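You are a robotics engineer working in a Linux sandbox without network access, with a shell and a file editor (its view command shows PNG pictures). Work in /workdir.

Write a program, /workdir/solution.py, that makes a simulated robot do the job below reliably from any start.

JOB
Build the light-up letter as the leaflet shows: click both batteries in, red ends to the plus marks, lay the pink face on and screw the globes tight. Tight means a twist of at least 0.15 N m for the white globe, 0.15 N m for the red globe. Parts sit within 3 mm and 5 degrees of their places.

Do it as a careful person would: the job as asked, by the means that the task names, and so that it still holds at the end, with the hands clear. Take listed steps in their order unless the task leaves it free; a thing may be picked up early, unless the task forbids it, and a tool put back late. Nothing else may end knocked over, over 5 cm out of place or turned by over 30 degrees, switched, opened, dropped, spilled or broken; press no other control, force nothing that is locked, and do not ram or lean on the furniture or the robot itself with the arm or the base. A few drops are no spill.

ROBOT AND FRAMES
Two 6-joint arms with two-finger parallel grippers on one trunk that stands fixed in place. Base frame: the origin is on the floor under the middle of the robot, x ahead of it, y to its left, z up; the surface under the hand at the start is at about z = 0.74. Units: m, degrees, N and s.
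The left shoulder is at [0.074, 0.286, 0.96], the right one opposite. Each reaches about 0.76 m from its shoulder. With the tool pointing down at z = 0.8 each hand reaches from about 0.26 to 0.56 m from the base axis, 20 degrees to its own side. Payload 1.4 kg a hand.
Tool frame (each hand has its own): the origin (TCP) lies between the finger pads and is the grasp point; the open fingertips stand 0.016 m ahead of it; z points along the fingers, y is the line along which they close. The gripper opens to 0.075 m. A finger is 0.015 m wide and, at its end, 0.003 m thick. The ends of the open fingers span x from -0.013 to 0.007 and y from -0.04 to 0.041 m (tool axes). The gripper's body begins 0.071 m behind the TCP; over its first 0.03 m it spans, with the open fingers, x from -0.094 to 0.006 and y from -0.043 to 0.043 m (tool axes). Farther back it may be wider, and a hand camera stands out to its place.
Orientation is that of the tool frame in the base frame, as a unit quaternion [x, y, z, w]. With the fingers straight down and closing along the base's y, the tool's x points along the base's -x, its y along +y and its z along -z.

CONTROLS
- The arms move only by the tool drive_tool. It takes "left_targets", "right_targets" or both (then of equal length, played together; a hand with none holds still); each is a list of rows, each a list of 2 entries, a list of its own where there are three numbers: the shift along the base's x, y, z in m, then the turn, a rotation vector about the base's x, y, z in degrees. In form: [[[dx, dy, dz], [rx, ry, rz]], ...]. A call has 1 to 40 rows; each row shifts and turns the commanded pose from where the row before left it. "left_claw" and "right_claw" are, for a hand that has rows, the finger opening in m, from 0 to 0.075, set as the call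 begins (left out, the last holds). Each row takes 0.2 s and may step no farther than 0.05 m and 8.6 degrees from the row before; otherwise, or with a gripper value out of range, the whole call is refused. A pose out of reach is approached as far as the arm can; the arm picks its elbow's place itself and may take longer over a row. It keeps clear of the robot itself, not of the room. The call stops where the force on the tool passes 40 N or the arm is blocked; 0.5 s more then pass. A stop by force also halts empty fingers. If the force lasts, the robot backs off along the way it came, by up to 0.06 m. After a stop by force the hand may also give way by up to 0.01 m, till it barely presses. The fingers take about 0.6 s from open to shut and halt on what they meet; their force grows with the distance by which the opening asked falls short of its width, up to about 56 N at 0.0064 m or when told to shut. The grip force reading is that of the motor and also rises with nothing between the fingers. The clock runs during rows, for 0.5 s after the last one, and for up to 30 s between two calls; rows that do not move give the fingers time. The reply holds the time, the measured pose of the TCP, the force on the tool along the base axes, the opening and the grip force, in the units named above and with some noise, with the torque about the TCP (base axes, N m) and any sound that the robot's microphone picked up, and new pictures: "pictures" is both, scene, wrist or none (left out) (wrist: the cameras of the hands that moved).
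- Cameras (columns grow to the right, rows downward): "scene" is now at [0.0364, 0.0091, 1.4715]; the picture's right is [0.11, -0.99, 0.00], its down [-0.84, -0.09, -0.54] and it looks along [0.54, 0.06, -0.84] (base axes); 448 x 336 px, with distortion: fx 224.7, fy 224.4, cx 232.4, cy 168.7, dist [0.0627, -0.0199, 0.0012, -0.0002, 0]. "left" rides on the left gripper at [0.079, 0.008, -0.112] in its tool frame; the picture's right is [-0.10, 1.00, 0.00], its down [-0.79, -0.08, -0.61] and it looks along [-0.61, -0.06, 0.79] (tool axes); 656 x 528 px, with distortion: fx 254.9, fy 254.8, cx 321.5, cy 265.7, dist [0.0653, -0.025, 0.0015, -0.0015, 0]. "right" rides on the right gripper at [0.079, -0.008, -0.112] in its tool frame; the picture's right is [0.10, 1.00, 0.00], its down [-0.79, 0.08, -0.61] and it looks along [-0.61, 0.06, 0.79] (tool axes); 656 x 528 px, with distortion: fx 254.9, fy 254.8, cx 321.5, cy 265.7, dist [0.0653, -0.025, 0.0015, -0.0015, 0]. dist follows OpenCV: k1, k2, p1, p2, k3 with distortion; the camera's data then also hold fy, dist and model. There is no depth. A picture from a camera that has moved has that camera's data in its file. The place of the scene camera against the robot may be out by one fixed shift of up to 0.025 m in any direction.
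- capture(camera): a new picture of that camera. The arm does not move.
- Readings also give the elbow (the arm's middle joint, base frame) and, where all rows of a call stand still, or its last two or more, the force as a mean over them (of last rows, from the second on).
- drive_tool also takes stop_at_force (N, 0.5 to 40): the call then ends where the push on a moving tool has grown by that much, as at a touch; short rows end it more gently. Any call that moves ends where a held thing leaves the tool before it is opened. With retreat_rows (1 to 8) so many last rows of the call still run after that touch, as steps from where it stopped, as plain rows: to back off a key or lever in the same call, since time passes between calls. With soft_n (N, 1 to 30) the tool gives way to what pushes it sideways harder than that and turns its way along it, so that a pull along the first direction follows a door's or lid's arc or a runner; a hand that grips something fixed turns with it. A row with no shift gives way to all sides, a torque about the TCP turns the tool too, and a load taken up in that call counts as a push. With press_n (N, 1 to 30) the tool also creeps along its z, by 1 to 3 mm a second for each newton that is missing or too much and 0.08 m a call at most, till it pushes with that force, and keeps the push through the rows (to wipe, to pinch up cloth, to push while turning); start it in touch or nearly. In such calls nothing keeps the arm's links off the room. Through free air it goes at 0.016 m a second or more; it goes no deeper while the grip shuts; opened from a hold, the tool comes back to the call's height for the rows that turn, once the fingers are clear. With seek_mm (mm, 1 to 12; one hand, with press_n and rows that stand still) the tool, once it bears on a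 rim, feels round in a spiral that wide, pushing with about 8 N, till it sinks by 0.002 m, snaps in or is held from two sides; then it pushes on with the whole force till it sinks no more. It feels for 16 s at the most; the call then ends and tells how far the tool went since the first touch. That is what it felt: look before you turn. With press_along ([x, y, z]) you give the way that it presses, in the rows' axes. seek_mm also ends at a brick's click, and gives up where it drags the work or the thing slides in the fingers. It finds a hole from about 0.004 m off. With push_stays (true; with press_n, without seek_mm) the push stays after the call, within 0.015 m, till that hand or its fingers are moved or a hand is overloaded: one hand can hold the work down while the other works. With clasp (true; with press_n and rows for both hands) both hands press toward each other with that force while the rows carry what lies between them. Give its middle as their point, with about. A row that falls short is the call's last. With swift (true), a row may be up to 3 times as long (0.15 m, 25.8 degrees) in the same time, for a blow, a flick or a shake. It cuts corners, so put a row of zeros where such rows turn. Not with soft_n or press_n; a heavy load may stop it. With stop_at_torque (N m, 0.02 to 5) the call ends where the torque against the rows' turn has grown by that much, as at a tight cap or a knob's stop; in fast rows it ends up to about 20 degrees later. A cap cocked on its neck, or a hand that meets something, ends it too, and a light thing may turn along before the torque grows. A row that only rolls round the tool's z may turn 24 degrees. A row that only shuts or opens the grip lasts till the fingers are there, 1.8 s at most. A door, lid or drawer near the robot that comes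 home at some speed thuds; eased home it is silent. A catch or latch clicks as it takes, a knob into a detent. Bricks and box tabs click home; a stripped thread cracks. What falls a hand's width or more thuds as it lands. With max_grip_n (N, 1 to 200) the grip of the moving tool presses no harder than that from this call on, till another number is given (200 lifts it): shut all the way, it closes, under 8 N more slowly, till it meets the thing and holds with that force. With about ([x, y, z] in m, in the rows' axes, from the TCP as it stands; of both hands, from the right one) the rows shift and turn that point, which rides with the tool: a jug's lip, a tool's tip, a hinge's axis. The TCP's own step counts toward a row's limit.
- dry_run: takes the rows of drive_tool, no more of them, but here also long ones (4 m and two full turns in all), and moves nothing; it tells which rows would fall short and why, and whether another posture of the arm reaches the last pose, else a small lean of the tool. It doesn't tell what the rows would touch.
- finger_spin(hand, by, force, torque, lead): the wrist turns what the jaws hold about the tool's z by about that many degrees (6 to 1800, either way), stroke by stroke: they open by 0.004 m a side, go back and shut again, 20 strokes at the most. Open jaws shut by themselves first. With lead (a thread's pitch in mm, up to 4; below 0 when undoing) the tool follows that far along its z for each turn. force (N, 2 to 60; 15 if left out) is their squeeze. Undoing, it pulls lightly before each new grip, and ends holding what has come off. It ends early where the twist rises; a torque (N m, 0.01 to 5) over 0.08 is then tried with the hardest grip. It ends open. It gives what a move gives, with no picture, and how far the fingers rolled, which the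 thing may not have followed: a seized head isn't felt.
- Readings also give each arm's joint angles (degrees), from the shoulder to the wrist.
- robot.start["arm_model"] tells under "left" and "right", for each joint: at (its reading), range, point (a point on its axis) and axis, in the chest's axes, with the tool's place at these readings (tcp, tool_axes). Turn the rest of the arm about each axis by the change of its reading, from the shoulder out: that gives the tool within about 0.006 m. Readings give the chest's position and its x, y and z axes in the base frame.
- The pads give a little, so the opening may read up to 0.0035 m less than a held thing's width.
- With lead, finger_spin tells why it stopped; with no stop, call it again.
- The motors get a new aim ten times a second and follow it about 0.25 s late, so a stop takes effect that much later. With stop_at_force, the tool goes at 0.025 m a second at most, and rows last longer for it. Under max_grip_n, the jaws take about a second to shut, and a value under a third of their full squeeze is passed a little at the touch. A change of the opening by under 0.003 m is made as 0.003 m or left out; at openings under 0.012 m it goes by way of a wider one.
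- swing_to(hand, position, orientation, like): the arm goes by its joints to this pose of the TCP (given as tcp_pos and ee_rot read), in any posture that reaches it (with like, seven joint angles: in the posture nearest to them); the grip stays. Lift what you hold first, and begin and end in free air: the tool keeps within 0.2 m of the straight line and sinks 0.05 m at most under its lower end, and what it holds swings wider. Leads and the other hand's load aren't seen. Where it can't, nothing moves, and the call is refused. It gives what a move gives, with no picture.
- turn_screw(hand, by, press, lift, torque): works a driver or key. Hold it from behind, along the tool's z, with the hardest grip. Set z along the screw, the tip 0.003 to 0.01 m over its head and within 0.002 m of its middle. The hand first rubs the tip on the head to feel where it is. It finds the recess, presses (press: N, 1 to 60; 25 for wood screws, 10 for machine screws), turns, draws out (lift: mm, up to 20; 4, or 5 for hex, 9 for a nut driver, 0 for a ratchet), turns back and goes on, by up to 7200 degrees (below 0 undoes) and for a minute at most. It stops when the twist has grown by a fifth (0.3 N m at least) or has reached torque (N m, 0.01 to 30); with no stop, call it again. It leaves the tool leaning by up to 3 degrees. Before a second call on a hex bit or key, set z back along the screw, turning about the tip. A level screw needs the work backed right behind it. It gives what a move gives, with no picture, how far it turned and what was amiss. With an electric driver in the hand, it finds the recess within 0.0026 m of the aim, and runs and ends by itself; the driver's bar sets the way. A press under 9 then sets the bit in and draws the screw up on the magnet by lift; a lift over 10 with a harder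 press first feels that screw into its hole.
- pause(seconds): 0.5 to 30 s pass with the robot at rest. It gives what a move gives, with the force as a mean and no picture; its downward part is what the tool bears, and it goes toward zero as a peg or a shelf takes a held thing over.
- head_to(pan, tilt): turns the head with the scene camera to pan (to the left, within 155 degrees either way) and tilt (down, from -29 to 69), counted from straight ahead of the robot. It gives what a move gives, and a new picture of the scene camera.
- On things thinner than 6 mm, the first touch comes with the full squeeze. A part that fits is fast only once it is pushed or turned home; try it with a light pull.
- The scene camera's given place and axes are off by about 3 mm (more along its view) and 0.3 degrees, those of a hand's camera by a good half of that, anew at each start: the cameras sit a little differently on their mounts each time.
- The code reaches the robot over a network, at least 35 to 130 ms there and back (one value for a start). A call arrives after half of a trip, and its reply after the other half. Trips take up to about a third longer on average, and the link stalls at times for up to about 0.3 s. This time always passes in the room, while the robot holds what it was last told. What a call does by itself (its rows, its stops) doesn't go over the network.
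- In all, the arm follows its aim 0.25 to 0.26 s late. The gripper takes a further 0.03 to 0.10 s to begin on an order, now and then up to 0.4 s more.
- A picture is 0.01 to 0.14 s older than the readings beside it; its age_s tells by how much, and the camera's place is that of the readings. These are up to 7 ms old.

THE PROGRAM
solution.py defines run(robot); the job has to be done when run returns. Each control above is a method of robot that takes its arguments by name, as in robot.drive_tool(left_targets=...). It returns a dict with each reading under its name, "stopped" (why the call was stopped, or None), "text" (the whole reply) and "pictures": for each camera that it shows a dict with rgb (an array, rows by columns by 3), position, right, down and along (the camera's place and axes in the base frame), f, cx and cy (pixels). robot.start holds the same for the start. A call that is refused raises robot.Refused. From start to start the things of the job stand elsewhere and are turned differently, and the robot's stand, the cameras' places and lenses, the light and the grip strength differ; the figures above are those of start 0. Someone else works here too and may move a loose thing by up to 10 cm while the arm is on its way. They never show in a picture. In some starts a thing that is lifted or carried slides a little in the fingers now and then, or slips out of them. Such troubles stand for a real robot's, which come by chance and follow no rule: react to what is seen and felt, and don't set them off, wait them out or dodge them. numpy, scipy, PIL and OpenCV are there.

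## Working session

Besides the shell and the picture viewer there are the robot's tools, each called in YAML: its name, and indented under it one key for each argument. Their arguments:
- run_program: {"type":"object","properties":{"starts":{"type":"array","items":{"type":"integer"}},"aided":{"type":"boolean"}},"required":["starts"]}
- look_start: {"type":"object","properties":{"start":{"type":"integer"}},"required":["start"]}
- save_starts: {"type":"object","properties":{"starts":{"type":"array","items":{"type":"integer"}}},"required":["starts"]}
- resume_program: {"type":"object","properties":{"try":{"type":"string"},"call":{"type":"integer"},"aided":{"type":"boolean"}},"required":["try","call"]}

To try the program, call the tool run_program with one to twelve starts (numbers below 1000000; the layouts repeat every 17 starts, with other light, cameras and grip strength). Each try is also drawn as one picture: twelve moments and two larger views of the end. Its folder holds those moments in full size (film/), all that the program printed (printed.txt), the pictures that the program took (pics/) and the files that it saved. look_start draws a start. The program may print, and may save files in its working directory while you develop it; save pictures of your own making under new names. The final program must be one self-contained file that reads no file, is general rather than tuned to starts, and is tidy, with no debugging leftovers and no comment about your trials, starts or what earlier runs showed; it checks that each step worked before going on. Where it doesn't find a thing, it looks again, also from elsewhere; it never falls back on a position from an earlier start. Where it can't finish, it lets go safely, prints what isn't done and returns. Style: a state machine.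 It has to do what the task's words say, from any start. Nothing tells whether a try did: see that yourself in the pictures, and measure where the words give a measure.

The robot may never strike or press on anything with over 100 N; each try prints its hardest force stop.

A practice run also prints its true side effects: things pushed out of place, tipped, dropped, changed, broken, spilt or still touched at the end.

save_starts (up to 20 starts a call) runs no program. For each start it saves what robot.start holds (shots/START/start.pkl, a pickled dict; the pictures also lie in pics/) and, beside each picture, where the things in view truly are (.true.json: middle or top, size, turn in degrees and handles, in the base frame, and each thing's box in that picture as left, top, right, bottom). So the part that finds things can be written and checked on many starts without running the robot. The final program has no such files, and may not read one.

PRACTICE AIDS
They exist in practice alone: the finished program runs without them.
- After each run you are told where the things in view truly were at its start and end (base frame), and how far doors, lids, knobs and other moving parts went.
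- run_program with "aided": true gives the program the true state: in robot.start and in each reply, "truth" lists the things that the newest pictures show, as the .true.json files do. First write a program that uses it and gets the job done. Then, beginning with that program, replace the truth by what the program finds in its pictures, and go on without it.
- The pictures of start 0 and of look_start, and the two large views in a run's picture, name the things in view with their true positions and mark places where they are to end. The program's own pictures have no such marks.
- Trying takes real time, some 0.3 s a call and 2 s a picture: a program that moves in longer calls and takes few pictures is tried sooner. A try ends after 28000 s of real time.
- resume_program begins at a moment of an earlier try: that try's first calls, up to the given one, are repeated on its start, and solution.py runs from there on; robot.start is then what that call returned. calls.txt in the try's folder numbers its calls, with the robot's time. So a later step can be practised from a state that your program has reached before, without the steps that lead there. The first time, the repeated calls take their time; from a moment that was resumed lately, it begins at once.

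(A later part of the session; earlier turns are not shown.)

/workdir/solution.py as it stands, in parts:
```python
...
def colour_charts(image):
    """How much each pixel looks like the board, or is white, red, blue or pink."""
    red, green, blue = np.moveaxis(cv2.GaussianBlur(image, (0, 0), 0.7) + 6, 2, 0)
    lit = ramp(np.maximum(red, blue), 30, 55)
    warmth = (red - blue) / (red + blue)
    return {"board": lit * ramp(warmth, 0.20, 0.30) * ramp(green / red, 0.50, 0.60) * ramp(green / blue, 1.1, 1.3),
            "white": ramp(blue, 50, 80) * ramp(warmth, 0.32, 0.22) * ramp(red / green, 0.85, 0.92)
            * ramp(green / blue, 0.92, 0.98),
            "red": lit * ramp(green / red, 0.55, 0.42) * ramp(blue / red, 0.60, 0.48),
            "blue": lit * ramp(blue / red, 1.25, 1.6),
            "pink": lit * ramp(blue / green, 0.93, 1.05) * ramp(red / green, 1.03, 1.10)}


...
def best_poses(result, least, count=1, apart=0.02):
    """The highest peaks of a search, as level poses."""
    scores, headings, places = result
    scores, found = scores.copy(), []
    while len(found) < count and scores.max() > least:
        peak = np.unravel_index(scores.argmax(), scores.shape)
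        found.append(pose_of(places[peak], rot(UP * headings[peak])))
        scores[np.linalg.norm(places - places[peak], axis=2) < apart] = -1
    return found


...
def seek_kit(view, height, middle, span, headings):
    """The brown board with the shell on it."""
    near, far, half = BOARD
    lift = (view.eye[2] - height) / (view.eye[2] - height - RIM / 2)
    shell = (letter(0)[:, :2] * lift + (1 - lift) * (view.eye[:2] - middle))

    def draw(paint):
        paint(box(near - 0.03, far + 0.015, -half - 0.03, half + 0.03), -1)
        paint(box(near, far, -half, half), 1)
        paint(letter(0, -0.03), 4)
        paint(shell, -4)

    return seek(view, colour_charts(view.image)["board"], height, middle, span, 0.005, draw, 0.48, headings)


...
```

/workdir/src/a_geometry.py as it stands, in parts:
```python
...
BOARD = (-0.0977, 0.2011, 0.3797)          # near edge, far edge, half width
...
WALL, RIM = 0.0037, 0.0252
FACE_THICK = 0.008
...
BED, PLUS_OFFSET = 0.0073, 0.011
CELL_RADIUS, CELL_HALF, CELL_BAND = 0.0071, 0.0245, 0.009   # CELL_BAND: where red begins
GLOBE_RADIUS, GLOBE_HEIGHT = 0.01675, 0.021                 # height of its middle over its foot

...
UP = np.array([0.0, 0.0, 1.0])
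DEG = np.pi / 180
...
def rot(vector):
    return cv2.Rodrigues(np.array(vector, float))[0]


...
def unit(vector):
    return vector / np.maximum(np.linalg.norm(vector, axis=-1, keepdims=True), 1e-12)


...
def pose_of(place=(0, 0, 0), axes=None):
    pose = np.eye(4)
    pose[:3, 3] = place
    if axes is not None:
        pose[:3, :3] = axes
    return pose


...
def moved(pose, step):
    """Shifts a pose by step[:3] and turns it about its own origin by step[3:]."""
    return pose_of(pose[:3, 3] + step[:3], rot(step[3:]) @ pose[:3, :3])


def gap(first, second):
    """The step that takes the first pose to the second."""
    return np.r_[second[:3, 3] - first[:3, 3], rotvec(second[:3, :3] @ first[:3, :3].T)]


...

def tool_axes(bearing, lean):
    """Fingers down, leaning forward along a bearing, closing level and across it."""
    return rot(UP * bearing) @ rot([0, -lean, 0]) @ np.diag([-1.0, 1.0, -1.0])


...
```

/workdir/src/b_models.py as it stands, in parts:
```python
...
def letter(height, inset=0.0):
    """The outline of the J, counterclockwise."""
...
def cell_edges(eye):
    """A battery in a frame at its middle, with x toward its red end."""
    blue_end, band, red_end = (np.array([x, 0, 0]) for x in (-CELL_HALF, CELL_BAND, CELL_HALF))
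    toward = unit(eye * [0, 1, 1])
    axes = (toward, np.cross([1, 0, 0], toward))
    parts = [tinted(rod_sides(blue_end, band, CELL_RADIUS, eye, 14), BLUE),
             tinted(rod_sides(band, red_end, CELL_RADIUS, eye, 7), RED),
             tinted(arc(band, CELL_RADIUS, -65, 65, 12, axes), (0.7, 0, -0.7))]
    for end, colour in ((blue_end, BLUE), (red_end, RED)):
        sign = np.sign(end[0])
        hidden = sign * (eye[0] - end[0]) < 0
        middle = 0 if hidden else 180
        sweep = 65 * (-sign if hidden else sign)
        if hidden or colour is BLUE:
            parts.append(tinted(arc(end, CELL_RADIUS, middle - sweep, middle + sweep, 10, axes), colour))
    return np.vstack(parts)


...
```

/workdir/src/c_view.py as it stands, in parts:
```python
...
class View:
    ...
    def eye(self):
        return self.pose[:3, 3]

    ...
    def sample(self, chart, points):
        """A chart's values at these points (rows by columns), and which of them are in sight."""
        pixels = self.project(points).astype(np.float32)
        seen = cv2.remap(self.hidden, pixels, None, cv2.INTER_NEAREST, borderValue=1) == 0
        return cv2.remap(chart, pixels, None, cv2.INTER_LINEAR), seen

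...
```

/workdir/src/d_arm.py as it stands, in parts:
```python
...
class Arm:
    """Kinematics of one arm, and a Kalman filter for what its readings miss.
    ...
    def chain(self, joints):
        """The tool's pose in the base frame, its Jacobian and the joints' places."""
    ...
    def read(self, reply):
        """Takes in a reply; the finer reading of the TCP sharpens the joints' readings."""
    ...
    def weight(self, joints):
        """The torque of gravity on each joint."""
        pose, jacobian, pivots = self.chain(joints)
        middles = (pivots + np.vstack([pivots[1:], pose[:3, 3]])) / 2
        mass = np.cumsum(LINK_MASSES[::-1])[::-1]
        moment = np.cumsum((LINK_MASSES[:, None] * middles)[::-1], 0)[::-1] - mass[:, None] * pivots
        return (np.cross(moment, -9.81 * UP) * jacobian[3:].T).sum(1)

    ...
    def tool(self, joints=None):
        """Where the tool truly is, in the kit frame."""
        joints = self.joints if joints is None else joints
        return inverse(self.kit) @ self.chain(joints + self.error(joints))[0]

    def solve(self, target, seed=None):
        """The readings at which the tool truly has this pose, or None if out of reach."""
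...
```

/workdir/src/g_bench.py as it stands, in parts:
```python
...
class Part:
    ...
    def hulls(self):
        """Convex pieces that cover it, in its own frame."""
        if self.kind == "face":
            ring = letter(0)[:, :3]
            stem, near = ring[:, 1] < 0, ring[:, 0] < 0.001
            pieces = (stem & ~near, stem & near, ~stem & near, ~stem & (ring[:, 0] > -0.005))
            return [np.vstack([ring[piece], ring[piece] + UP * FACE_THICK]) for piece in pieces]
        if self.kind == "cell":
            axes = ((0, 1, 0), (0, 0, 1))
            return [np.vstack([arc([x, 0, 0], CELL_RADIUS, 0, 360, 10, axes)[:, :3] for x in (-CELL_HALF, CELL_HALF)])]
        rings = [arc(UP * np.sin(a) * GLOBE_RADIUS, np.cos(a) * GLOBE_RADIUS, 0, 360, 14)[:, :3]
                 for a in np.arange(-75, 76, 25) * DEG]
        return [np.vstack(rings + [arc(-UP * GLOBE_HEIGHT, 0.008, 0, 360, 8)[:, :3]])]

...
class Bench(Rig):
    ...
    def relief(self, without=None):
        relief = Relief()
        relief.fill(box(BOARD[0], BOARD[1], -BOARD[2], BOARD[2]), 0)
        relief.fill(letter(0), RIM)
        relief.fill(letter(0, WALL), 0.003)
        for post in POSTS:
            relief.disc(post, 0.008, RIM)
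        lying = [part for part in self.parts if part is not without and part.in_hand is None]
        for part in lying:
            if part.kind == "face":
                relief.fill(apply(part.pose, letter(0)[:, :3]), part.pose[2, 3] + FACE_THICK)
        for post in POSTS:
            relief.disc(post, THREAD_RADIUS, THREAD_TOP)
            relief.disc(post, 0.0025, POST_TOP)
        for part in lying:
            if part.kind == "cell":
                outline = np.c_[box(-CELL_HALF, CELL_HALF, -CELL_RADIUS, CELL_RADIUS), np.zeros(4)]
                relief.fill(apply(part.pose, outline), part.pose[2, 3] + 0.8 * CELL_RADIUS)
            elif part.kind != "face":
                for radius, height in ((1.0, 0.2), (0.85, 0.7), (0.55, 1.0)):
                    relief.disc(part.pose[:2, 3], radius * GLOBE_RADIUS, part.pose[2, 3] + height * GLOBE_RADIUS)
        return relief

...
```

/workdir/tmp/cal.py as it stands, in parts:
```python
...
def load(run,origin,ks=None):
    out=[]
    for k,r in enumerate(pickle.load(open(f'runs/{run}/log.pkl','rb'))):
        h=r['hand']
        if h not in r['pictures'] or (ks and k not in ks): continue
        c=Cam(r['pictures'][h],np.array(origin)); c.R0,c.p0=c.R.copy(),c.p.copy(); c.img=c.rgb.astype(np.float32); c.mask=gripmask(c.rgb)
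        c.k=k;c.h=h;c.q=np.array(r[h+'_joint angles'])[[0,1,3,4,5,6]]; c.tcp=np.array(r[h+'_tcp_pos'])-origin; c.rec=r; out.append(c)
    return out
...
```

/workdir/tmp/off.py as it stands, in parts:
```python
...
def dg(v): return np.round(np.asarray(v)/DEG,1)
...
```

```bash
cd /workdir; for f in tmp/dev.py tmp/x4.py tmp/x6.py tmp/x7.py tmp/x8.py tmp/x9.py tmp/build.py tmp/last.sh tmp/off.py; do echo "#### $f"; cat $f; done
```

```text
#### tmp/dev.py


import pickle as _pickle, time as _time, os as _os
np.set_printoptions(precision=4,suppress=True,linewidth=200)
LOG=[]
def mm(v): return np.round(np.asarray(v)*1e3,1)
def dg(v): return np.round(np.asarray(v)/DEG,1)
def show(g): return '%s mm %s deg'%(mm(g[:3]),dg(g[3:]))
class Rec:
    def __init__(s,robot): s._r=robot; s.start=robot.start; s.Refused=robot.Refused; s.n=0; s.truth=robot.start.get('truth'); LOG.append(('start',{},s._slim(robot.start),0))
    def _slim(s,r):
        d=dict(r); d['pictures']={c:dict(p,rgb=cv2.imencode('.png',np.asarray(p['rgb']),[cv2.IMWRITE_PNG_COMPRESSION,1])[1]) for c,p in (r.get('pictures') or {}).items()}; return d
    def __getattr__(s,name):
        def f(**kw):
            r=getattr(s._r,name)(**kw); s.n+=1; LOG.append((name,kw,s._slim(r),s.n))
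            if r.get('truth'): s.truth=r['truth']
            extra=[l for l in r['text'].split('\n') if ('reach' in l or not l.startswith(('time_s','left_','right_','chest','head pan','left joints','right joints','pictures'))) and l and l!='taken']
            if extra or r.get('stopped'): print('   [call %d t=%s]'%(s.n,r.get('time_s')),r.get('stopped'),extra)
            return r
        return f
def dump(): _pickle.dump(LOG,open('log.pkl','wb'))
_register=Bench.register
def _reg(s,view,doubt):
    m=_register(s,view,doubt); print('   look call',s.robot.n,'inliers',m.inliers,'share %.2f'%m.share,show(gap(view.pose,m.pose))); return m
Bench.register=_reg
def checkpoint(b,tag=''):
    d={'n':b.robot.n,'arms':{k:dict(a.__dict__,load=b.parts.index(a.load) if a.load else None) for k,a in b.arms.items()},'parts':[dict(p.__dict__) for p in b.parts],'plus':b.plus_ends}
    _pickle.dump(d,open('state_%d.pkl'%b.robot.n,'wb')); print('CHECKPOINT',tag,b.robot.n)
def restore(robot,path):
    d=_pickle.load(open(path,'rb')); b=Bench.__new__(Bench); b.robot=Rec(robot); b.robot.n=d['n']; b.reply=robot.start; b.plus_ends=d['plus']; b.parts=[]; b.arms={}
    for x in d['parts']: p=Part.__new__(Part); p.__dict__=x; b.parts.append(p)
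    for k,x in d['arms'].items():
        a=Arm.__new__(Arm); a.__dict__=x; b.arms[k]=a
        if a.load is not None: a.load=b.parts[a.load]
    b.take(robot.start); return b
def start_up(robot,sides=('right','left')):
    b=Bench(Rec(robot))
    for a in b.arms.values(): b.calibrate_mount(a)
    v=View(robot.start['pictures']['scene']); K=best_poses(seek_kit(v,.749,np.array([.42,0]),(.25,.35),np.arange(-40,41,4)*DEG),0)[0]
    for a in b.arms.values(): a.state[:4]=np.r_[K[:3,3],heading(K)]
    b.plus_ends=[1,1]
    b.parts=[Part('face',pose_of([0,.255,.010]))]+[Part('cell',pose_of([-.033,y,.011])) for y in(-.165,-.22)]+[Part(k,pose_of([x,y,.021])) for k,x,y in(('white',.067,-.165),('white',.067,-.235),('white',.137,-.27),('red',.067,-.305),('red',.137,-.2))]
    for a in b.arms.values(): park(b,a)
    for side in sides[::-1]:
        a=b.arms[side]; sg=1 if side=='right' else -1
        for p,be,le in(([0.02,-.08*sg,.2],10,15),([0.03,-.03*sg,.13],60,25),([0.05,-.05*sg,.11],0,25)):
            b.move(a,pose_of(p,tool_axes(be*sg*DEG,le*DEG)),look=True); b.look(a)
        print(side,a.state[:4],dg(a.state[4:10]))
        if side!=sides[0]: park(b,a)
    return b
def park(b,a):
    sg=1 if a.side=='left' else -1
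    t=a.tool(); b.move(a,raised(t,max(0,.16-t[2,3])),inverse(a.kit)@pose_of([.33,.42*sg,.97],tool_axes(0,10*DEG)))
def truth(b,*names):
    T=b.robot.truth or []
    sh=[t for t in (b.robot.start.get('truth') or [])+T if 'shell' in t['name']]
    if sh: truth.o=np.array(sh[-1]['centre'])-[.0515,0,.024]
    for t in T:
        if any(n in t['name'] for n in names) and ('globe' not in t['name'] or t['centre'][2]>.772 or t['tilt'] or t['yaw']!=-90): print('      truth',t['name'],mm(np.array(t['centre'])-getattr(truth,'o',0)),'yaw',t['yaw'],'tilt',t['tilt'],{k:v for k,v in t.items() if k not in('name','centre','yaw','tilt','size','box','foot_top_z')})
def run(robot):
    try: main(robot)
    finally: dump()
def rep(b,a,tag,T=None,pt=(0,0,0)):
    t=a.tool(); print('#',b.robot.n,tag,'pt',mm(apply(t,pt)),'' if T is None else 'err '+show(gap(T,t)),'F',a.force,'M',a.moment,'w %.1f g %.1f'%(a.width*1e3,a.grip))
def warm(b,a):
    sg=1 if a.side=='right' else -1
    for p,be,le in(([0.02,-.08*sg,.2],10,15),([0.03,-.03*sg,.13],60,25),([0.05,-.05*sg,.11],0,25)):
        b.move(a,pose_of(p,tool_axes(be*sg*DEG,le*DEG)),look=True); b.look(a)
def see_held(b,a,prior):
    v=b.look(a); p=a.load; m=b.fit_part(v,p,a.tool()@p.in_hand,prior,6)
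    print('      held',m.inliers,'%.2f'%m.share,'shift',show(gap(a.tool()@p.in_hand,m.pose)),'at',show(gap(np.eye(4),m.pose)))
    if m.holds(30,.6): p.in_hand=inverse(a.tool())@m.pose
#### tmp/x4.py
def main(robot):
    b=restore(robot,'/workdir/runs/007_start11/state_5.pkl'); a=b.arms['right']
    R=tool_axes(0,0*DEG); off=np.array([-.002,0,.0115])
    def at(p): return pose_of(np.array(p)-R@off,R)
    for k in (1,0):
        cell=b.parts[2-k]
        G=at(cell.pose[:3,3])
        b.move(a,raised(G,.07),width=.034,look=True); b.look(a)
        b.settle(a,raised(G,.012)); rep(b,a,'hover',raised(G,.012)); b.look(a)
        b.stroke(a,G,look=True); rep(b,a,'down',G,off)
        b.hold(a,4,width=0,look=True); rep(b,a,'shut',G,off); truth(b,'batt')
        cell.in_hand=inverse(a.tool())@cell.pose; a.load=cell
        b.move(a,raised(G,.02),look=True); rep(b,a,'lift',None,off); truth(b,'batt'); b.look(a)
        S=at(np.r_[HOLDERS[k],.0135])
        b.move(a,raised(G,.07),raised(S,.07),look=True); b.look(a); rep(b,a,'over',None,off); truth(b,'batt')
        b.settle(a,raised(S,.022)); b.look(a); rep(b,a,'hover',raised(S,.022),off); truth(b,'batt')
        checkpoint(b)
        for d in ([0,0,6],[0,0,0],[0,0,-5],[-5,0,-5],[5,0,-5],[0,0,-10],[-5,0,-10],[5,0,-10],[0,0,-15],[0,0,-20],[0,0,-25]):
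            b.drive(a,[a.solve(moved(S,np.r_[np.array(d)/1e3,0,0,0]))]*2,look=True); rep(b,a,'press %s'%d,S,off); truth(b,'batt')
        b.drive(a,[a.solve(raised(S,-.003))]*2); b.hold(a,3,width=.024,look=True); rep(b,a,'open',S,off); truth(b,'batt')
        a.load=None; cell.in_hand=None; cell.seat=k; cell.pose=pose_of(np.r_[HOLDERS[k],.0135])
        b.move(a,raised(S,.07),look=True); truth(b,'batt')
    checkpoint(b)
#### tmp/x6.py
def main(robot):
    b=restore(robot,'/workdir/runs/012_start11/state_54.pkl'); a=b.arms['right']
    R=tool_axes(0,10*DEG); off=np.array([0,0,.016])
    def at(p): return pose_of(np.array(p)-R@off,R)
    S=at([.047,-.052,.022])
    b.move(a,raised(S,.06),width=0,look=True); b.look(a)
    b.settle(a,raised(S,.016)); b.look(a); rep(b,a,'hover',raised(S,.016),off); truth(b,'batt')
    for d in (0,-5,-10,-15,-20,-25,-30,-35,-40):
        b.drive(a,[a.solve(raised(S,d/1e3))]*2,look=True); rep(b,a,'press %s'%d,S,off); truth(b,'batt')
    b.move(a,raised(S,.07),look=True); truth(b,'batt')
    checkpoint(b)
#### tmp/x7.py
def main(robot):
    b=restore(robot,'/workdir/runs/014_start11/state_69.pkl'); park(b,b.arms['right']); a=b.arms['left']
    warm(b,a)
    f=b.parts[0]
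    R=tool_axes(0,10*DEG); off=np.array([0,0,.016])
    grip=pose_of(np.array([.032,-.052,.0015])-R@off,R)
    b.move(a,raised(f.pose@grip,.06),width=.075,look=True); v=b.look(a)
    m=b.fit_part(v,f,f.pose,spread([.005,.005,.0005],[.002,.002,.1])); f.pose=m.pose; print(m.inliers,show(gap(np.eye(4),f.pose)))
    G=f.pose@grip
    b.settle(a,raised(G,.012)); rep(b,a,'hover',raised(G,.012)); b.look(a)
    b.stroke(a,G,look=True); rep(b,a,'down',G,off)
    b.hold(a,4,width=0,look=True); rep(b,a,'shut',G,off); truth(b,'face')
    f.in_hand=inverse(a.tool())@f.pose; a.load=f
    P=spread(.002,.02)
    see_held(b,a,P)
    b.move(a,raised(G,.02),look=True); rep(b,a,'lift',None,off); truth(b,'face'); see_held(b,a,P)
    S=pose_of([0,0,RIM])
    def at(z): return raised(S,z)@inverse(f.in_hand)
    b.move(a,raised(G,.07),at(.06),look=True); rep(b,a,'over',None,off); truth(b,'face'); see_held(b,a,P)
    b.settle(a,at(.036)); see_held(b,a,P); truth(b,'face')
    b.settle(a,at(.034),within=.0007); see_held(b,a,P); truth(b,'face')
    checkpoint(b)
    for d in (.02,.012,.006,0,-.005,-.01):
        b.drive(a,[a.solve(at(d))]*2,look=True); rep(b,a,'press %s'%d,at(0),off); truth(b,'face'); see_held(b,a,P)
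    b.drive(a,[a.solve(at(0))]*2); b.hold(a,3,width=.07,look=True); truth(b,'face')
    T=a.tool(); f.pose=T@f.in_hand; f.in_hand=None; a.load=None; f.seat=0
    b.move(a,raised(T,.07),look=True); truth(b,'face'); b.look(a)
    checkpoint(b)
#### tmp/x8.py
def main(robot):
    b=restore(robot,'/workdir/runs/015_start11/state_97.pkl'); park(b,b.arms['left']); a=b.arms['right']
    g=b.parts[3]
    off=np.array([0,0,.003])
    def at(p,be=0,le=0):
        R=tool_axes(be*DEG,le*DEG); return pose_of(np.array(p)-R@off,R)
    b.move(a,at([.02,-.165,.15]),width=.055,look=True); b.look(a)
    b.move(a,at([.06,-.165,.09],30),look=True); v=b.look(a)
    m=b.fit_part(v,g,g.pose,spread([.005,.005,.0003],.001)); g.pose=m.pose; print(m.inliers,mm(g.pose[:3,3]))
    G=at(g.pose[:3,3],30)
    b.settle(a,raised(G,.032)); rep(b,a,'hover',raised(G,.032)); b.look(a)
    b.stroke(a,G,look=True); rep(b,a,'down',G,off)
    b.hold(a,4,width=0,look=True); rep(b,a,'shut',G,off); truth(b,'white')
    g.in_hand=inverse(a.tool())@g.pose; g.in_hand[1,3]=0; a.load=g; print(mm(g.in_hand[:3,3])); off=g.in_hand[:3,3].copy()
    b.move(a,raised(G,.02),look=True); rep(b,a,'lift',None,off); truth(b,'white')
    P=np.r_[POSTS[2],.054]
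    b.move(a,raised(G,.08),at(P+UP*.05,80),look=True); b.look(a); rep(b,a,'over',None,off); truth(b,'white')
    b.settle(a,at(P+UP*.026,80),within=.0007); b.look(a); rep(b,a,'hover',None,off); truth(b,'white')
    checkpoint(b)
    for d in (.014,.008,.002,-.004):
        b.drive(a,[a.solve(at(P+UP*d,80))]*2,look=True); rep(b,a,'press %s'%d,None,off); truth(b,'white')
    checkpoint(b)
    for be in range(60,-41,-20):
        b.drive(a,[a.solve(at(P+UP*d,x)) for x in (be+13,be+7,be,be)],look=True); rep(b,a,'turn %s'%be,None,off); truth(b,'white')
    checkpoint(b)
#### tmp/x9.py
def main(robot):
    b=restore(robot,'/workdir/runs/018_start11/state_194.pkl'); a=b.arms['right']
    g=a.load; off=np.array([0,0,.003])
    def at(p,be=0,le=0):
        R=tool_axes(be*DEG,le*DEG); return pose_of(np.array(p)-R@off,R)
    P=np.r_[POSTS[2],.056]
    be=-40
    for grip in (10,14,18,24,32,45):
        b.hold(a,1,width=.046)
        b.drive(a,[a.solve(at(P,x)) for x in np.linspace(be,40,12)[1:]]+b.wiggle(a.solve(at(P,40)),.6)); rep(b,a,'back',None,off)
        b.hold(a,1,width=0,max_grip_n=grip)
        for be in (38,36,34,31,28,20,10):
            b.drive(a,[a.solve(at(P,be))]*3,look=True); t=[t['yaw'] for t in b.robot.truth if 'white' in t['name'] and t['centre'][2]>.79]+[t['yaw'] for t in b.robot.truth if 'shell' in t['name'] or 'board' in t['name']]
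            print(grip,be,'tool %.1f'%(heading(a.tool())/DEG%360-180),'Mz',a.moment[2],'g',a.grip,t,'dq6 %.2f'%((a.aim-a.joints)[5]/DEG))
    checkpoint(b)
#### tmp/build.py
import glob,sys
def source(upto='z'):
    return ''.join(open(f).read() for f in sorted(glob.glob('/workdir/src/*.py')) if f.split('/')[-1][0]<=upto)
if __name__=='__main__':
    s=source()
    for f in sys.argv[1:]: s+='\n'+open(f).read()
    open('/workdir/solution.py','w').write(s.rstrip()+'\n')
    compile(s,'solution.py','exec')
#### tmp/last.sh
#!/bin/bash
cd /workdir; D=$(ls -d runs/* | tail -1); echo $D; cat $D/printed.txt | cut -c1-${1:-260}; ls $D/pics | grep png | tr '\n' ' '
#### tmp/off.py
import sys,pickle,time,json; sys.path.insert(0,'/workdir/tmp')
from build import source
exec(source()); np.set_printoptions(precision=4,suppress=True,linewidth=200)
def mm(v): return np.round(np.asarray(v)*1e3,1)
def dg(v): return np.round(np.asarray(v)/DEG,1)
def show(g): return '%s mm %s deg'%(mm(g[:3]),dg(g[3:]))
class Fake:
    def __init__(s,start): s.start=start
def nominal(b):
    b.plus_ends=[1,1]
    b.parts=[Part('face',pose_of([0,.255,.010]))]+[Part('cell',pose_of([-.033,y,.011])) for y in(-.165,-.22)]+[Part(k,pose_of([x,y,.021])) for k,x,y in(('white',.067,-.165),('white',.067,-.235),('white',.137,-.27),('red',.067,-.305),('red',.137,-.2))]
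def draw(view,items,scale=3,box=None):
    im=cv2.resize(view.image[...,::-1].astype(np.uint8),None,fx=scale,fy=scale,interpolation=cv2.INTER_CUBIC)
    for pts,col in items:
        for p in (view.project(pts)+.5)*scale-.5:
            if np.all(np.abs(p)<5000): cv2.circle(im,(int(round(p[0]*8)),int(round(p[1]*8))),8,col,-1,cv2.LINE_AA,3)
    return im
def around(view,im,pt,w,h,scale=3):
    c=(view.project(np.array([pt]))[0]+.5)*scale
    return cv2.getRectSubPix(im,(w,h),(float(c[0]),float(c[1])))[::-1,::-1].copy()
def sheet(ims,cols,out='/workdir/tmp/a.png'):
    ims=list(ims)
    while len(ims)%cols: ims.append(np.zeros_like(ims[0]))
    cv2.imwrite(out,np.vstack([np.hstack(ims[i:i+cols]) for i in range(0,len(ims),cols)]))
```

View /workdir/start0/pics/000_scene.png

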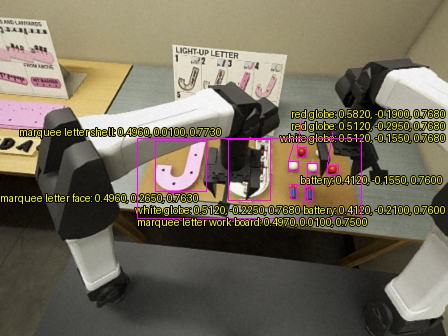

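```bash
cd /workdir; cat > tmp/t8.py <<'E'
from off import *
import glob
# joint stiffness: J^T wrench against (aim - q)
st=pickle.load(open('/workdir/shots/11/start.pkl','rb'))
rows=[]
for run,state in (('012','runs/007_start11/state_5.pkl'),('015','runs/014_start11/state_69.pkl'),('016','runs/015_start11/state_97.pkl')):
    L=pickle.load(open('/workdir/runs/%s_start11/log.pkl'%run,'rb')); d=pickle.load(open('/workdir/'+state,'rb'))
    for side in ('left','right'):
        a=Arm.__new__(Arm); a.__dict__=dict(d['arms'][side]); pose=a.chain(a.aim)[0]; aim=a.aim.copy()
        for name,kw,r,n in L[1:]:
            if name!='drive_tool' or side+'_targets' not in kw: continue
            for s,t in kw[side+'_targets']: pose=moved(pose,np.r_[s,np.array(t)*DEG])
            if r['stopped'] or 'out of reach' in r['text']: break
            a.read(r); aim=a.joints.copy()
            for _ in range(8):
                p,J,_=a.chain(aim); aim=aim+np.linalg.solve(J,gap(p,pose))
            J=a.chain(a.joints)[1]
            rows.append(np.r_[aim-a.joints,J.T@np.r_[a.force,a.moment],a.weight(a.joints)])
rows=np.array(rows); print(len(rows))
for j in range(6):
    A=np.c_[rows[:,j],np.ones(len(rows))]; c,*_=np.linalg.lstsq(A,rows[:,6+j],rcond=None)
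    print(j,'K',c,'res',np.std(A@c-rows[:,6+j]),'lag sd deg',np.std(rows[:,j])/DEG, 'max',np.abs(rows[:,j]).max()/DEG)
E
cd tmp; python3 t8.py; cat mm.py | head -20; cat crop.py
```

```text
92
0 K [-22.018    0.0063] res 0.2560053450887651 lag sd deg 0.14391604546944392 max 0.39051751144563857
1 K [-73.2702   0.062 ] res 0.6702845201794235 lag sd deg 0.802622888437239 max 2.9819545876564164
2 K [-56.6135   0.0009] res 0.8423771760903327 lag sd deg 0.6008749859395648 max 1.8371446682847452
3 K [-5.8709  0.0565] res 0.5715853531935736 lag sd deg 1.1872874613416713 max 5.169537806980789
4 K [-3.4271 -0.0209] res 0.10901829538538386 lag sd deg 0.1876987007090068 max 0.6006979425981506
5 K [-2.6962 -0.0014] res 0.06998753251703738 lag sd deg 0.26391134136854044 max 0.941299305938377
import sys,cv2,numpy as np
# usage: mm.py out cols scale rot files...
out,cols,sc,rot=sys.argv[1],int(sys.argv[2]),float(sys.argv[3]),int(sys.argv[4])
ims=[]
for f in sys.argv[5:]:
    im=cv2.imread(f)
    if rot and 'scene' not in f: im=im[::-1,::-1].copy()
    if im.shape[:2]!=(528,656): im=cv2.resize(im,(656,528))
    im=cv2.resize(im,None,fx=sc,fy=sc,interpolation=cv2.INTER_CUBIC if sc>1 else cv2.INTER_AREA)
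    cv2.putText(im,f.split('/')[-1][:-4],(5,18),0,0.55,(0,255,0),2)
    ims.append(im)
while len(ims)%cols: ims.append(np.zeros_like(ims[0]))
cv2.imwrite(out,np.vstack([np.hstack(ims[i:i+cols]) for i in range(0,len(ims),cols)]))
import sys,cv2,numpy as np
# crop.py out cols scale  file:x0:y0:w:h ... (coords in the 180-turned picture)
out,cols,sc=sys.argv[1],int(sys.argv[2]),float(sys.argv[3]); ims=[]
for a in sys.argv[4:]:
    f,x,y,w,h=a.split(':'); x,y,w,h=map(int,(x,y,w,h))
    im=cv2.imread(f)
    if 'scene' not in f and 'film' not in f: im=im[::-1,::-1]
    c=np.zeros((h,w,3),np.uint8); s=im[y:y+h,x:x+w]; c[:s.shape[0],:s.shape[1]]=s
    c=cv2.resize(c,None,fx=sc,fy=sc,interpolation=cv2.INTER_CUBIC)
    cv2.putText(c,f.split('/')[-1][:-4],(5,18),0,0.5,(0,255,0),1); ims.append(c)
while len(ims)%cols: ims.append(np.zeros_like(ims[0]))
cv2.imwrite(out,np.vstack([np.hstack(ims[i:i+cols]) for i in range(0,len(ims),cols)]))
```

```bash
cd /workdir; ls runs/016_start11 runs/016_start11/film | head -40; ls shots/7 shots/7/pics; python3 -c "
import json;d=json.load(open('/workdir/shots/7/pics/000_scene.true.json'));print(json.dumps(d)[:2500])"
```

```text
runs/016_start11:
calls.txt
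film
film.png
log.pkl
pics
printed.txt
solution.py
state_111.pkl
state_115.pkl
state_121.pkl

runs/016_start11/film:
00_99s.png
01_107s.png
02_114s.png
03_120s.png
04_129s.png
05_136s.png
06_144s.png
07_154s.png
08_163s.png
09_173s.png
10_183s.png
11_192s.png
shots/7:
pics
start.pkl

shots/7/pics:
000_left.json
000_left.png
000_left.true.json
000_right.json
000_right.png
000_right.true.json
000_scene.json
000_scene.png
000_scene.true.json
{"time_s": 0.0, "things": [{"name": "marquee letter face", "centre": [0.496, 0.415, 0.763], "size": [0.262, 0.158, 0.009], "yaw": 0.0, "tilt": 0, "foot_top_z": [0.759, 0.768], "box": [139, 147, 182, 177]}, {"name": "battery", "centre": [0.412, -0.005, 0.76], "size": [0.05, 0.014, 0.014], "yaw": 0.0, "tilt": 0, "foot_top_z": [0.753, 0.767], "box": [263, 182, 269, 196]}, {"name": "battery", "centre": [0.412, -0.06, 0.76], "size": [0.05, 0.014, 0.014], "yaw": 0.0, "tilt": 0, "foot_top_z": [0.753, 0.767]}, {"name": "white globe", "centre": [0.512, -0.005, 0.768], "size": [0.034, 0.033, 0.037], "yaw": -90.0, "tilt": 0, "foot_top_z": [0.749, 0.786], "box": [266, 160, 275, 170]}, {"name": "red globe", "centre": [0.512, -0.145, 0.768], "size": [0.034, 0.033, 0.037], "yaw": -90.0, "tilt": 0, "foot_top_z": [0.749, 0.786]}, {"name": "white globe", "centre": [0.512, -0.075, 0.768], "size": [0.034, 0.033, 0.037], "yaw": -90.0, "tilt": 0, "foot_top_z": [0.749, 0.786]}, {"name": "red globe", "centre": [0.582, -0.04, 0.768], "size": [0.034, 0.033, 0.037], "yaw": -90.0, "tilt": 0, "foot_top_z": [0.749, 0.786], "box": [277, 148, 286, 157]}, {"name": "white globe", "centre": [0.582, -0.11, 0.768], "size": [0.034, 0.033, 0.037], "yaw": -90.0, "tilt": 0, "foot_top_z": [0.749, 0.786]}, {"name": "marquee letter shell", "centre": [0.496, 0.16, 0.773], "size":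 [0.262, 0.158, 0.049], "yaw": 0.0, "tilt": 0, "foot_top_z": [0.749, 0.798], "box": [202, 135, 253, 193]}, {"name": "marquee letter work board", "centre": [0.497, 0.16, 0.75], "size": [0.76, 0.3, 0.02], "yaw": -90.0, "tilt": 0, "foot_top_z": [0.74, 0.76], "box": [119, 119, 327, 222]}]}
```

View /workdir/runs/016_start11/film/09_173s.png

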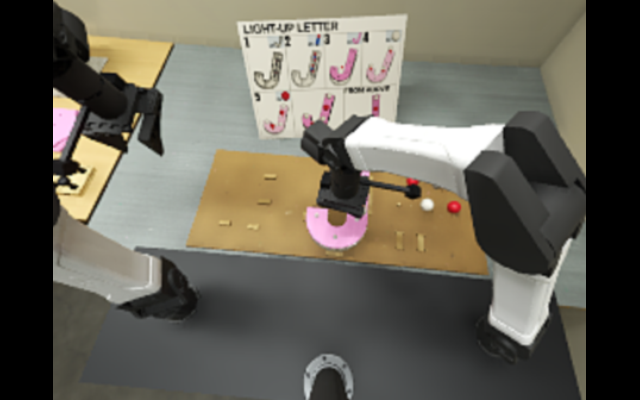

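View /workdir/shots/7/pics/000_scene.png

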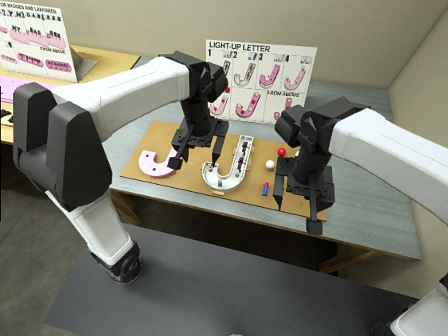

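```bash
cd /workdir; cp -r src tmp/src_v0
cat > src/e_search.py <<'E'
# ---------------------------------------------------------------- searching

TABLE_HEIGHT = 0.74
AREA = (np.array([0.03, 0.0]), np.array([0.20, 0.48]))        # where loose parts are sought


def ramp(values, low, high):
    return np.clip((values - low) / (high - low), 0, 1)


def colour_charts(image):
    """How much each pixel looks like the board, or is white, red, blue or pink."""
    red, green, blue = np.moveaxis(cv2.GaussianBlur(image, (0, 0), 0.7) + 6, 2, 0)
    lit = ramp(np.maximum(red, blue), 30, 55)
    warmth = (red - blue) / (red + blue)
    return {"board": lit * ramp(warmth, 0.20, 0.30) * ramp(green / red, 0.50, 0.60) * ramp(green / blue, 1.1, 1.3),
            "white": ramp(blue, 50, 80) * ramp(warmth, 0.32, 0.22) * ramp(red / green, 0.85, 0.92)
            * ramp(green / blue, 0.92, 0.98),
            "red": lit * ramp(green / red, 0.55, 0.42) * ramp(blue / red, 0.60, 0.48),
            "blue": lit * ramp(blue / red, 1.25, 1.6),
            "pink": lit * ramp(blue / green, 0.93, 1.05) * ramp(red / green, 1.03, 1.10)}


def box(x0, x1, y0, y1):
    return np.array([[x0, y0], [x1, y0], [x1, y1], [x0, y1]])


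def lattice(area, height, cell, border=0):
    ticks = [m + cell * np.arange(-int(s / cell) - border, int(s / cell) + border + 1) for m, s in zip(*area)]
    return np.stack(np.meshgrid(*ticks, [height], indexing="ij"), -1)[:, :, 0]


def seek(view, stencils, height, area, cell, headings):
    """Lays the picture flat at a height and slides stencils over it.

    stencils gives for each colour a list of outlines with signed weights.  The
    result is the score and the best heading for each place, and the places.
    """
    size = max(np.linalg.norm(outline[:, :2], axis=1).max() for layers in stencils.values() for outline, _ in layers)
    radius = int(size / cell) + 1
    grid, charts, scores = lattice(area, height, cell, radius), colour_charts(view.image), 0
    for colour, layers in stencils.items():
        values, seen = view.sample(charts[colour], grid)
        flat, turned = ((2 * values - 1) * seen).astype(np.float32), []
        for angle in headings:
            stencil = np.zeros((2 * radius + 1, 2 * radius + 1), np.float32)
            for outline, weight in layers:
                corners = (outline[:, :2] @ rot(UP * angle)[:2, :2].T) / cell + radius
                cv2.fillPoly(stencil, [np.round(corners[:, ::-1] * 8).astype(np.int32)], weight, shift=3)
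            for part in (stencil > 0, stencil < 0):
                stencil[part] /= 2 * np.abs(stencil[part]).sum()
            turned.append(cv2.matchTemplate(flat, stencil, cv2.TM_CCORR))
        scores = scores + np.array(turned) / len(stencils)
    return scores.max(0), np.asarray(headings)[scores.argmax(0)], grid[radius:-radius, radius:-radius]


def best_poses(result, least, count=1, apart=0.02):
    """The highest peaks of a search, as level poses."""
    scores, headings, places = result
    scores, found = scores.copy(), []
    while len(found) < count and scores.max() > least:
        peak = np.unravel_index(scores.argmax(), scores.shape)
        found.append(pose_of(places[peak], rot(UP * headings[peak])))
        scores[np.linalg.norm(places - places[peak], axis=2) < apart] = -1
    return found


def seek_kit(view, height, area, headings):
    """The brown board with the shell on it."""
    near, far, half = BOARD
    lift = (view.eye[2] - height) / (view.eye[2] - height - RIM / 2)
    shell = letter(0)[:, :2] * lift + (1 - lift) * (view.eye[:2] - area[0])
    layers = [(box(near - 0.03, far + 0.015, -half - 0.03, half + 0.03), -1), (box(near, far, -half, half), 1),
              (letter(0, -0.03), 4), (shell, -4)]
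    return seek(view, {"board": layers}, height, area, 0.005, headings)


def seek_face(view):
    layers = [(letter(0, -0.02), -1), (letter(0), 1)]
    return seek(view, {"pink": layers}, 1.5 * FACE_THICK, AREA, 0.004, np.arange(0, 360, 4) * DEG)


def seek_cells(view):
    around = (box(-0.032, 0.032, -0.013, 0.013), -1)
    stencils = {"blue": [around, (box(CELL_FOOT, CELL_BAND, -0.006, 0.006), 1)],
                "red": [around, (box(CELL_BAND, CELL_HEAD, -0.006, 0.006), 1)]}
    return seek(view, stencils, 0.010, AREA, 0.002, np.arange(0, 360, 10) * DEG)


def seek_globes(view, colour):
    """Round patches of a colour that have the size of a globe standing there."""
    places, chart = lattice(AREA, GLOBE_HEIGHT, 0.003), colour_charts(view.image)[colour]
    toward = unit(view.eye - places)
    across = unit(np.cross([0.01, 0.02, 1], toward))
    upward, means = np.cross(toward, across), []
    for radii in ((0.35, 0.8), (1.3,)):
        samples = [view.sample(chart, places + GLOBE_RADIUS * r * (np.cos(a) * across + np.sin(a) * upward))
                   for r in radii for a in np.arange(0, 360, 30) * DEG]
        values, seen = np.array(samples).swapaxes(0, 1)
        means.append(np.where(seen.mean(0) > 0.55, (values * seen).sum(0) / (seen.sum(0) + 1e-6), np.nan))
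    return np.nan_to_num(means[0] - means[1]), np.zeros(places.shape[:2]), places


def seek_parts(view, kind):
    """Rough poses of what looks like a part of this kind."""
    if kind == "face":
        return best_poses(seek_face(view), 0.4)
    if kind == "cell":
        return best_poses(seek_cells(view), 0.45, 3)
    return best_poses(seek_globes(view, kind), 0.5, 5, 0.03)


def plus_end(view, holder):
    """Which end of an empty holder bears the red plus mark: 1, -1, or 0 if that is unclear."""
    red, green, _ = np.moveaxis(view.image + 6, 2, 0)
    redness = []
    for end in (1, -1):
        patch = lattice((holder + [end * PLUS_OFFSET, 0], (0.005, 0.005)), BED, 0.0005)
        values, seen = view.sample((red - green) / (red + green), patch)
        if seen.mean() < 0.9:
            return 0
        redness.append(np.percentile(values, 80))
    return int(np.sign(redness[0] - redness[1])) if abs(redness[0] - redness[1]) > 0.12 else 0


E
python3 - <<'E'
import re
p='/workdir/src/a_geometry.py'; s=open(p).read()
s=s.replace("CELL_RADIUS, CELL_HALF, CELL_BAND = 0.0071, 0.0245, 0.009   # CELL_BAND: where red begins\n","CELL_RADIUS = 0.0071\nCELL_FOOT, CELL_BAND, CELL_HEAD = -0.025, 0.0082, 0.0235    # blue from foot to band, then red\n")
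s=s.replace('''def tool_axes(bearing, lean):''','''def bearing_of(tool):
    return np.arctan2(-tool[0, 1], tool[1, 1])


def lean_of(tool):
    return np.arctan2(-tool[2, 0], -tool[2, 2])


def tool_axes(bearing, lean):''')
open(p,'w').write(s)
p='/workdir/src/b_models.py'; s=open(p).read()
s=s.replace("(-CELL_HALF, CELL_BAND, CELL_HALF)","(CELL_FOOT, CELL_BAND, CELL_HEAD)")
open(p,'w').write(s)
p='/workdir/src/g_bench.py'; s=open(p).read()
s=s.replace("(-CELL_HALF, CELL_HALF)","(CELL_FOOT, CELL_HEAD)").replace("box(-CELL_HALF, CELL_HALF,","box(CELL_FOOT, CELL_HEAD,")
open(p,'w').write(s)
E
cat tmp/t5.py | head -40; python3 -c "
import sys; sys.path.insert(0,'tmp')
from off import *
print(tool_axes(0,30*DEG)); print(lean_of(tool_axes(.3,30*DEG))/DEG, bearing_of(tool_axes(.3,30*DEG)))
st=pickle.load(open('shots/1/start.pkl','rb')); a=Arm(st,'right'); print(dg(a.limits), a.pivots, a.axes, dg(a.zero), a.rest)
"
```

```text
from off import *
V={}
for r,i,s,d,n in pickle.load(open('tmp/views.pkl','rb')):
    v=View.__new__(View); v.__dict__=d; V[(r[:3],i)]=v
if __name__=='__main__':
  ims=[]
  for key,k in((('004',10),1),(('004',10),0),(('004',13),1),(('004',8),2),(('004',9),4),(('004',11),0)):
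    v=V[key]; p=np.r_[POSTS[k],0]; it=[]
    for z,r,c in((RIM,.008,(0,255,0)),(.043,.0047,(0,0,255)),(.049,.002,(255,0,0))): it.append((arc(p+UP*z,r,0,360,24)[:,:3],c))
    ims.append(around(v,draw(v,it,6),p+UP*.032,500,500,6))
  sheet(ims,3)
  ims=[]
  for key,k in((('004',8),0),(('004',8),1),(('004',10),0),(('004',13),0),(('004',4),1),(('004',5),0)):
    v=V[key]; p=np.r_[HOLDERS[k],0]; it=[]
    for sx in(-1,1):
        for z,c in((BED,(0,255,0)),(.020,(255,255,0))): it.append((line(p+[sx*.027,-.008,z],p+[sx*.027,.008,z],9,0)[:,:3],c))
        for sy in(-1,1): it.append((p+np.array([[sx*.018+dx,sy*dy,.017] for dx in(-.003,.003) for dy in(.007,.010)]),(0,255,255)))
    ims.append(around(v,draw(v,it,4),p+UP*.01,560,440,4))
  sheet(ims,3,'tmp/b.png')
[[-0.866  0.     0.5  ]
 [ 0.     1.     0.   ]
 [-0.5    0.    -0.866]]
29.999999999999996 0.3
[[-148.  173.]
 [ -88.  118.]
 [  20.  175.]
 [ -88.   88.]
 [   2.  178.]
 [-118.  118.]] [[ 0.06   -0.3001  0.9192]
 [ 0.0738 -0.3146  0.9601]
 [ 0.085  -0.3264  1.2236]
 [ 0.2586 -0.5088  1.2089]
 [ 0.2863 -0.538   1.1353]
 [ 0.259  -0.5099  1.0996]] [[ 0.      0.      1.    ]
 [ 0.7246  0.6892  0.    ]
 [ 0.7246  0.6892  0.    ]
 [ 0.7246  0.6892  0.    ]
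 [-0.6892  0.7246 -0.0095]
 [-0.002  -0.0151 -0.9999]] [-46.4   3.5 103.6  72.4  90.7 -46.3] [[-1.      0.0022 -0.002   0.2147]
 [ 0.0022  0.9999 -0.0151 -0.5118]
 [ 0.002  -0.0151 -0.9999  0.9687]
 [ 0.      0.      0.      1.    ]]
```

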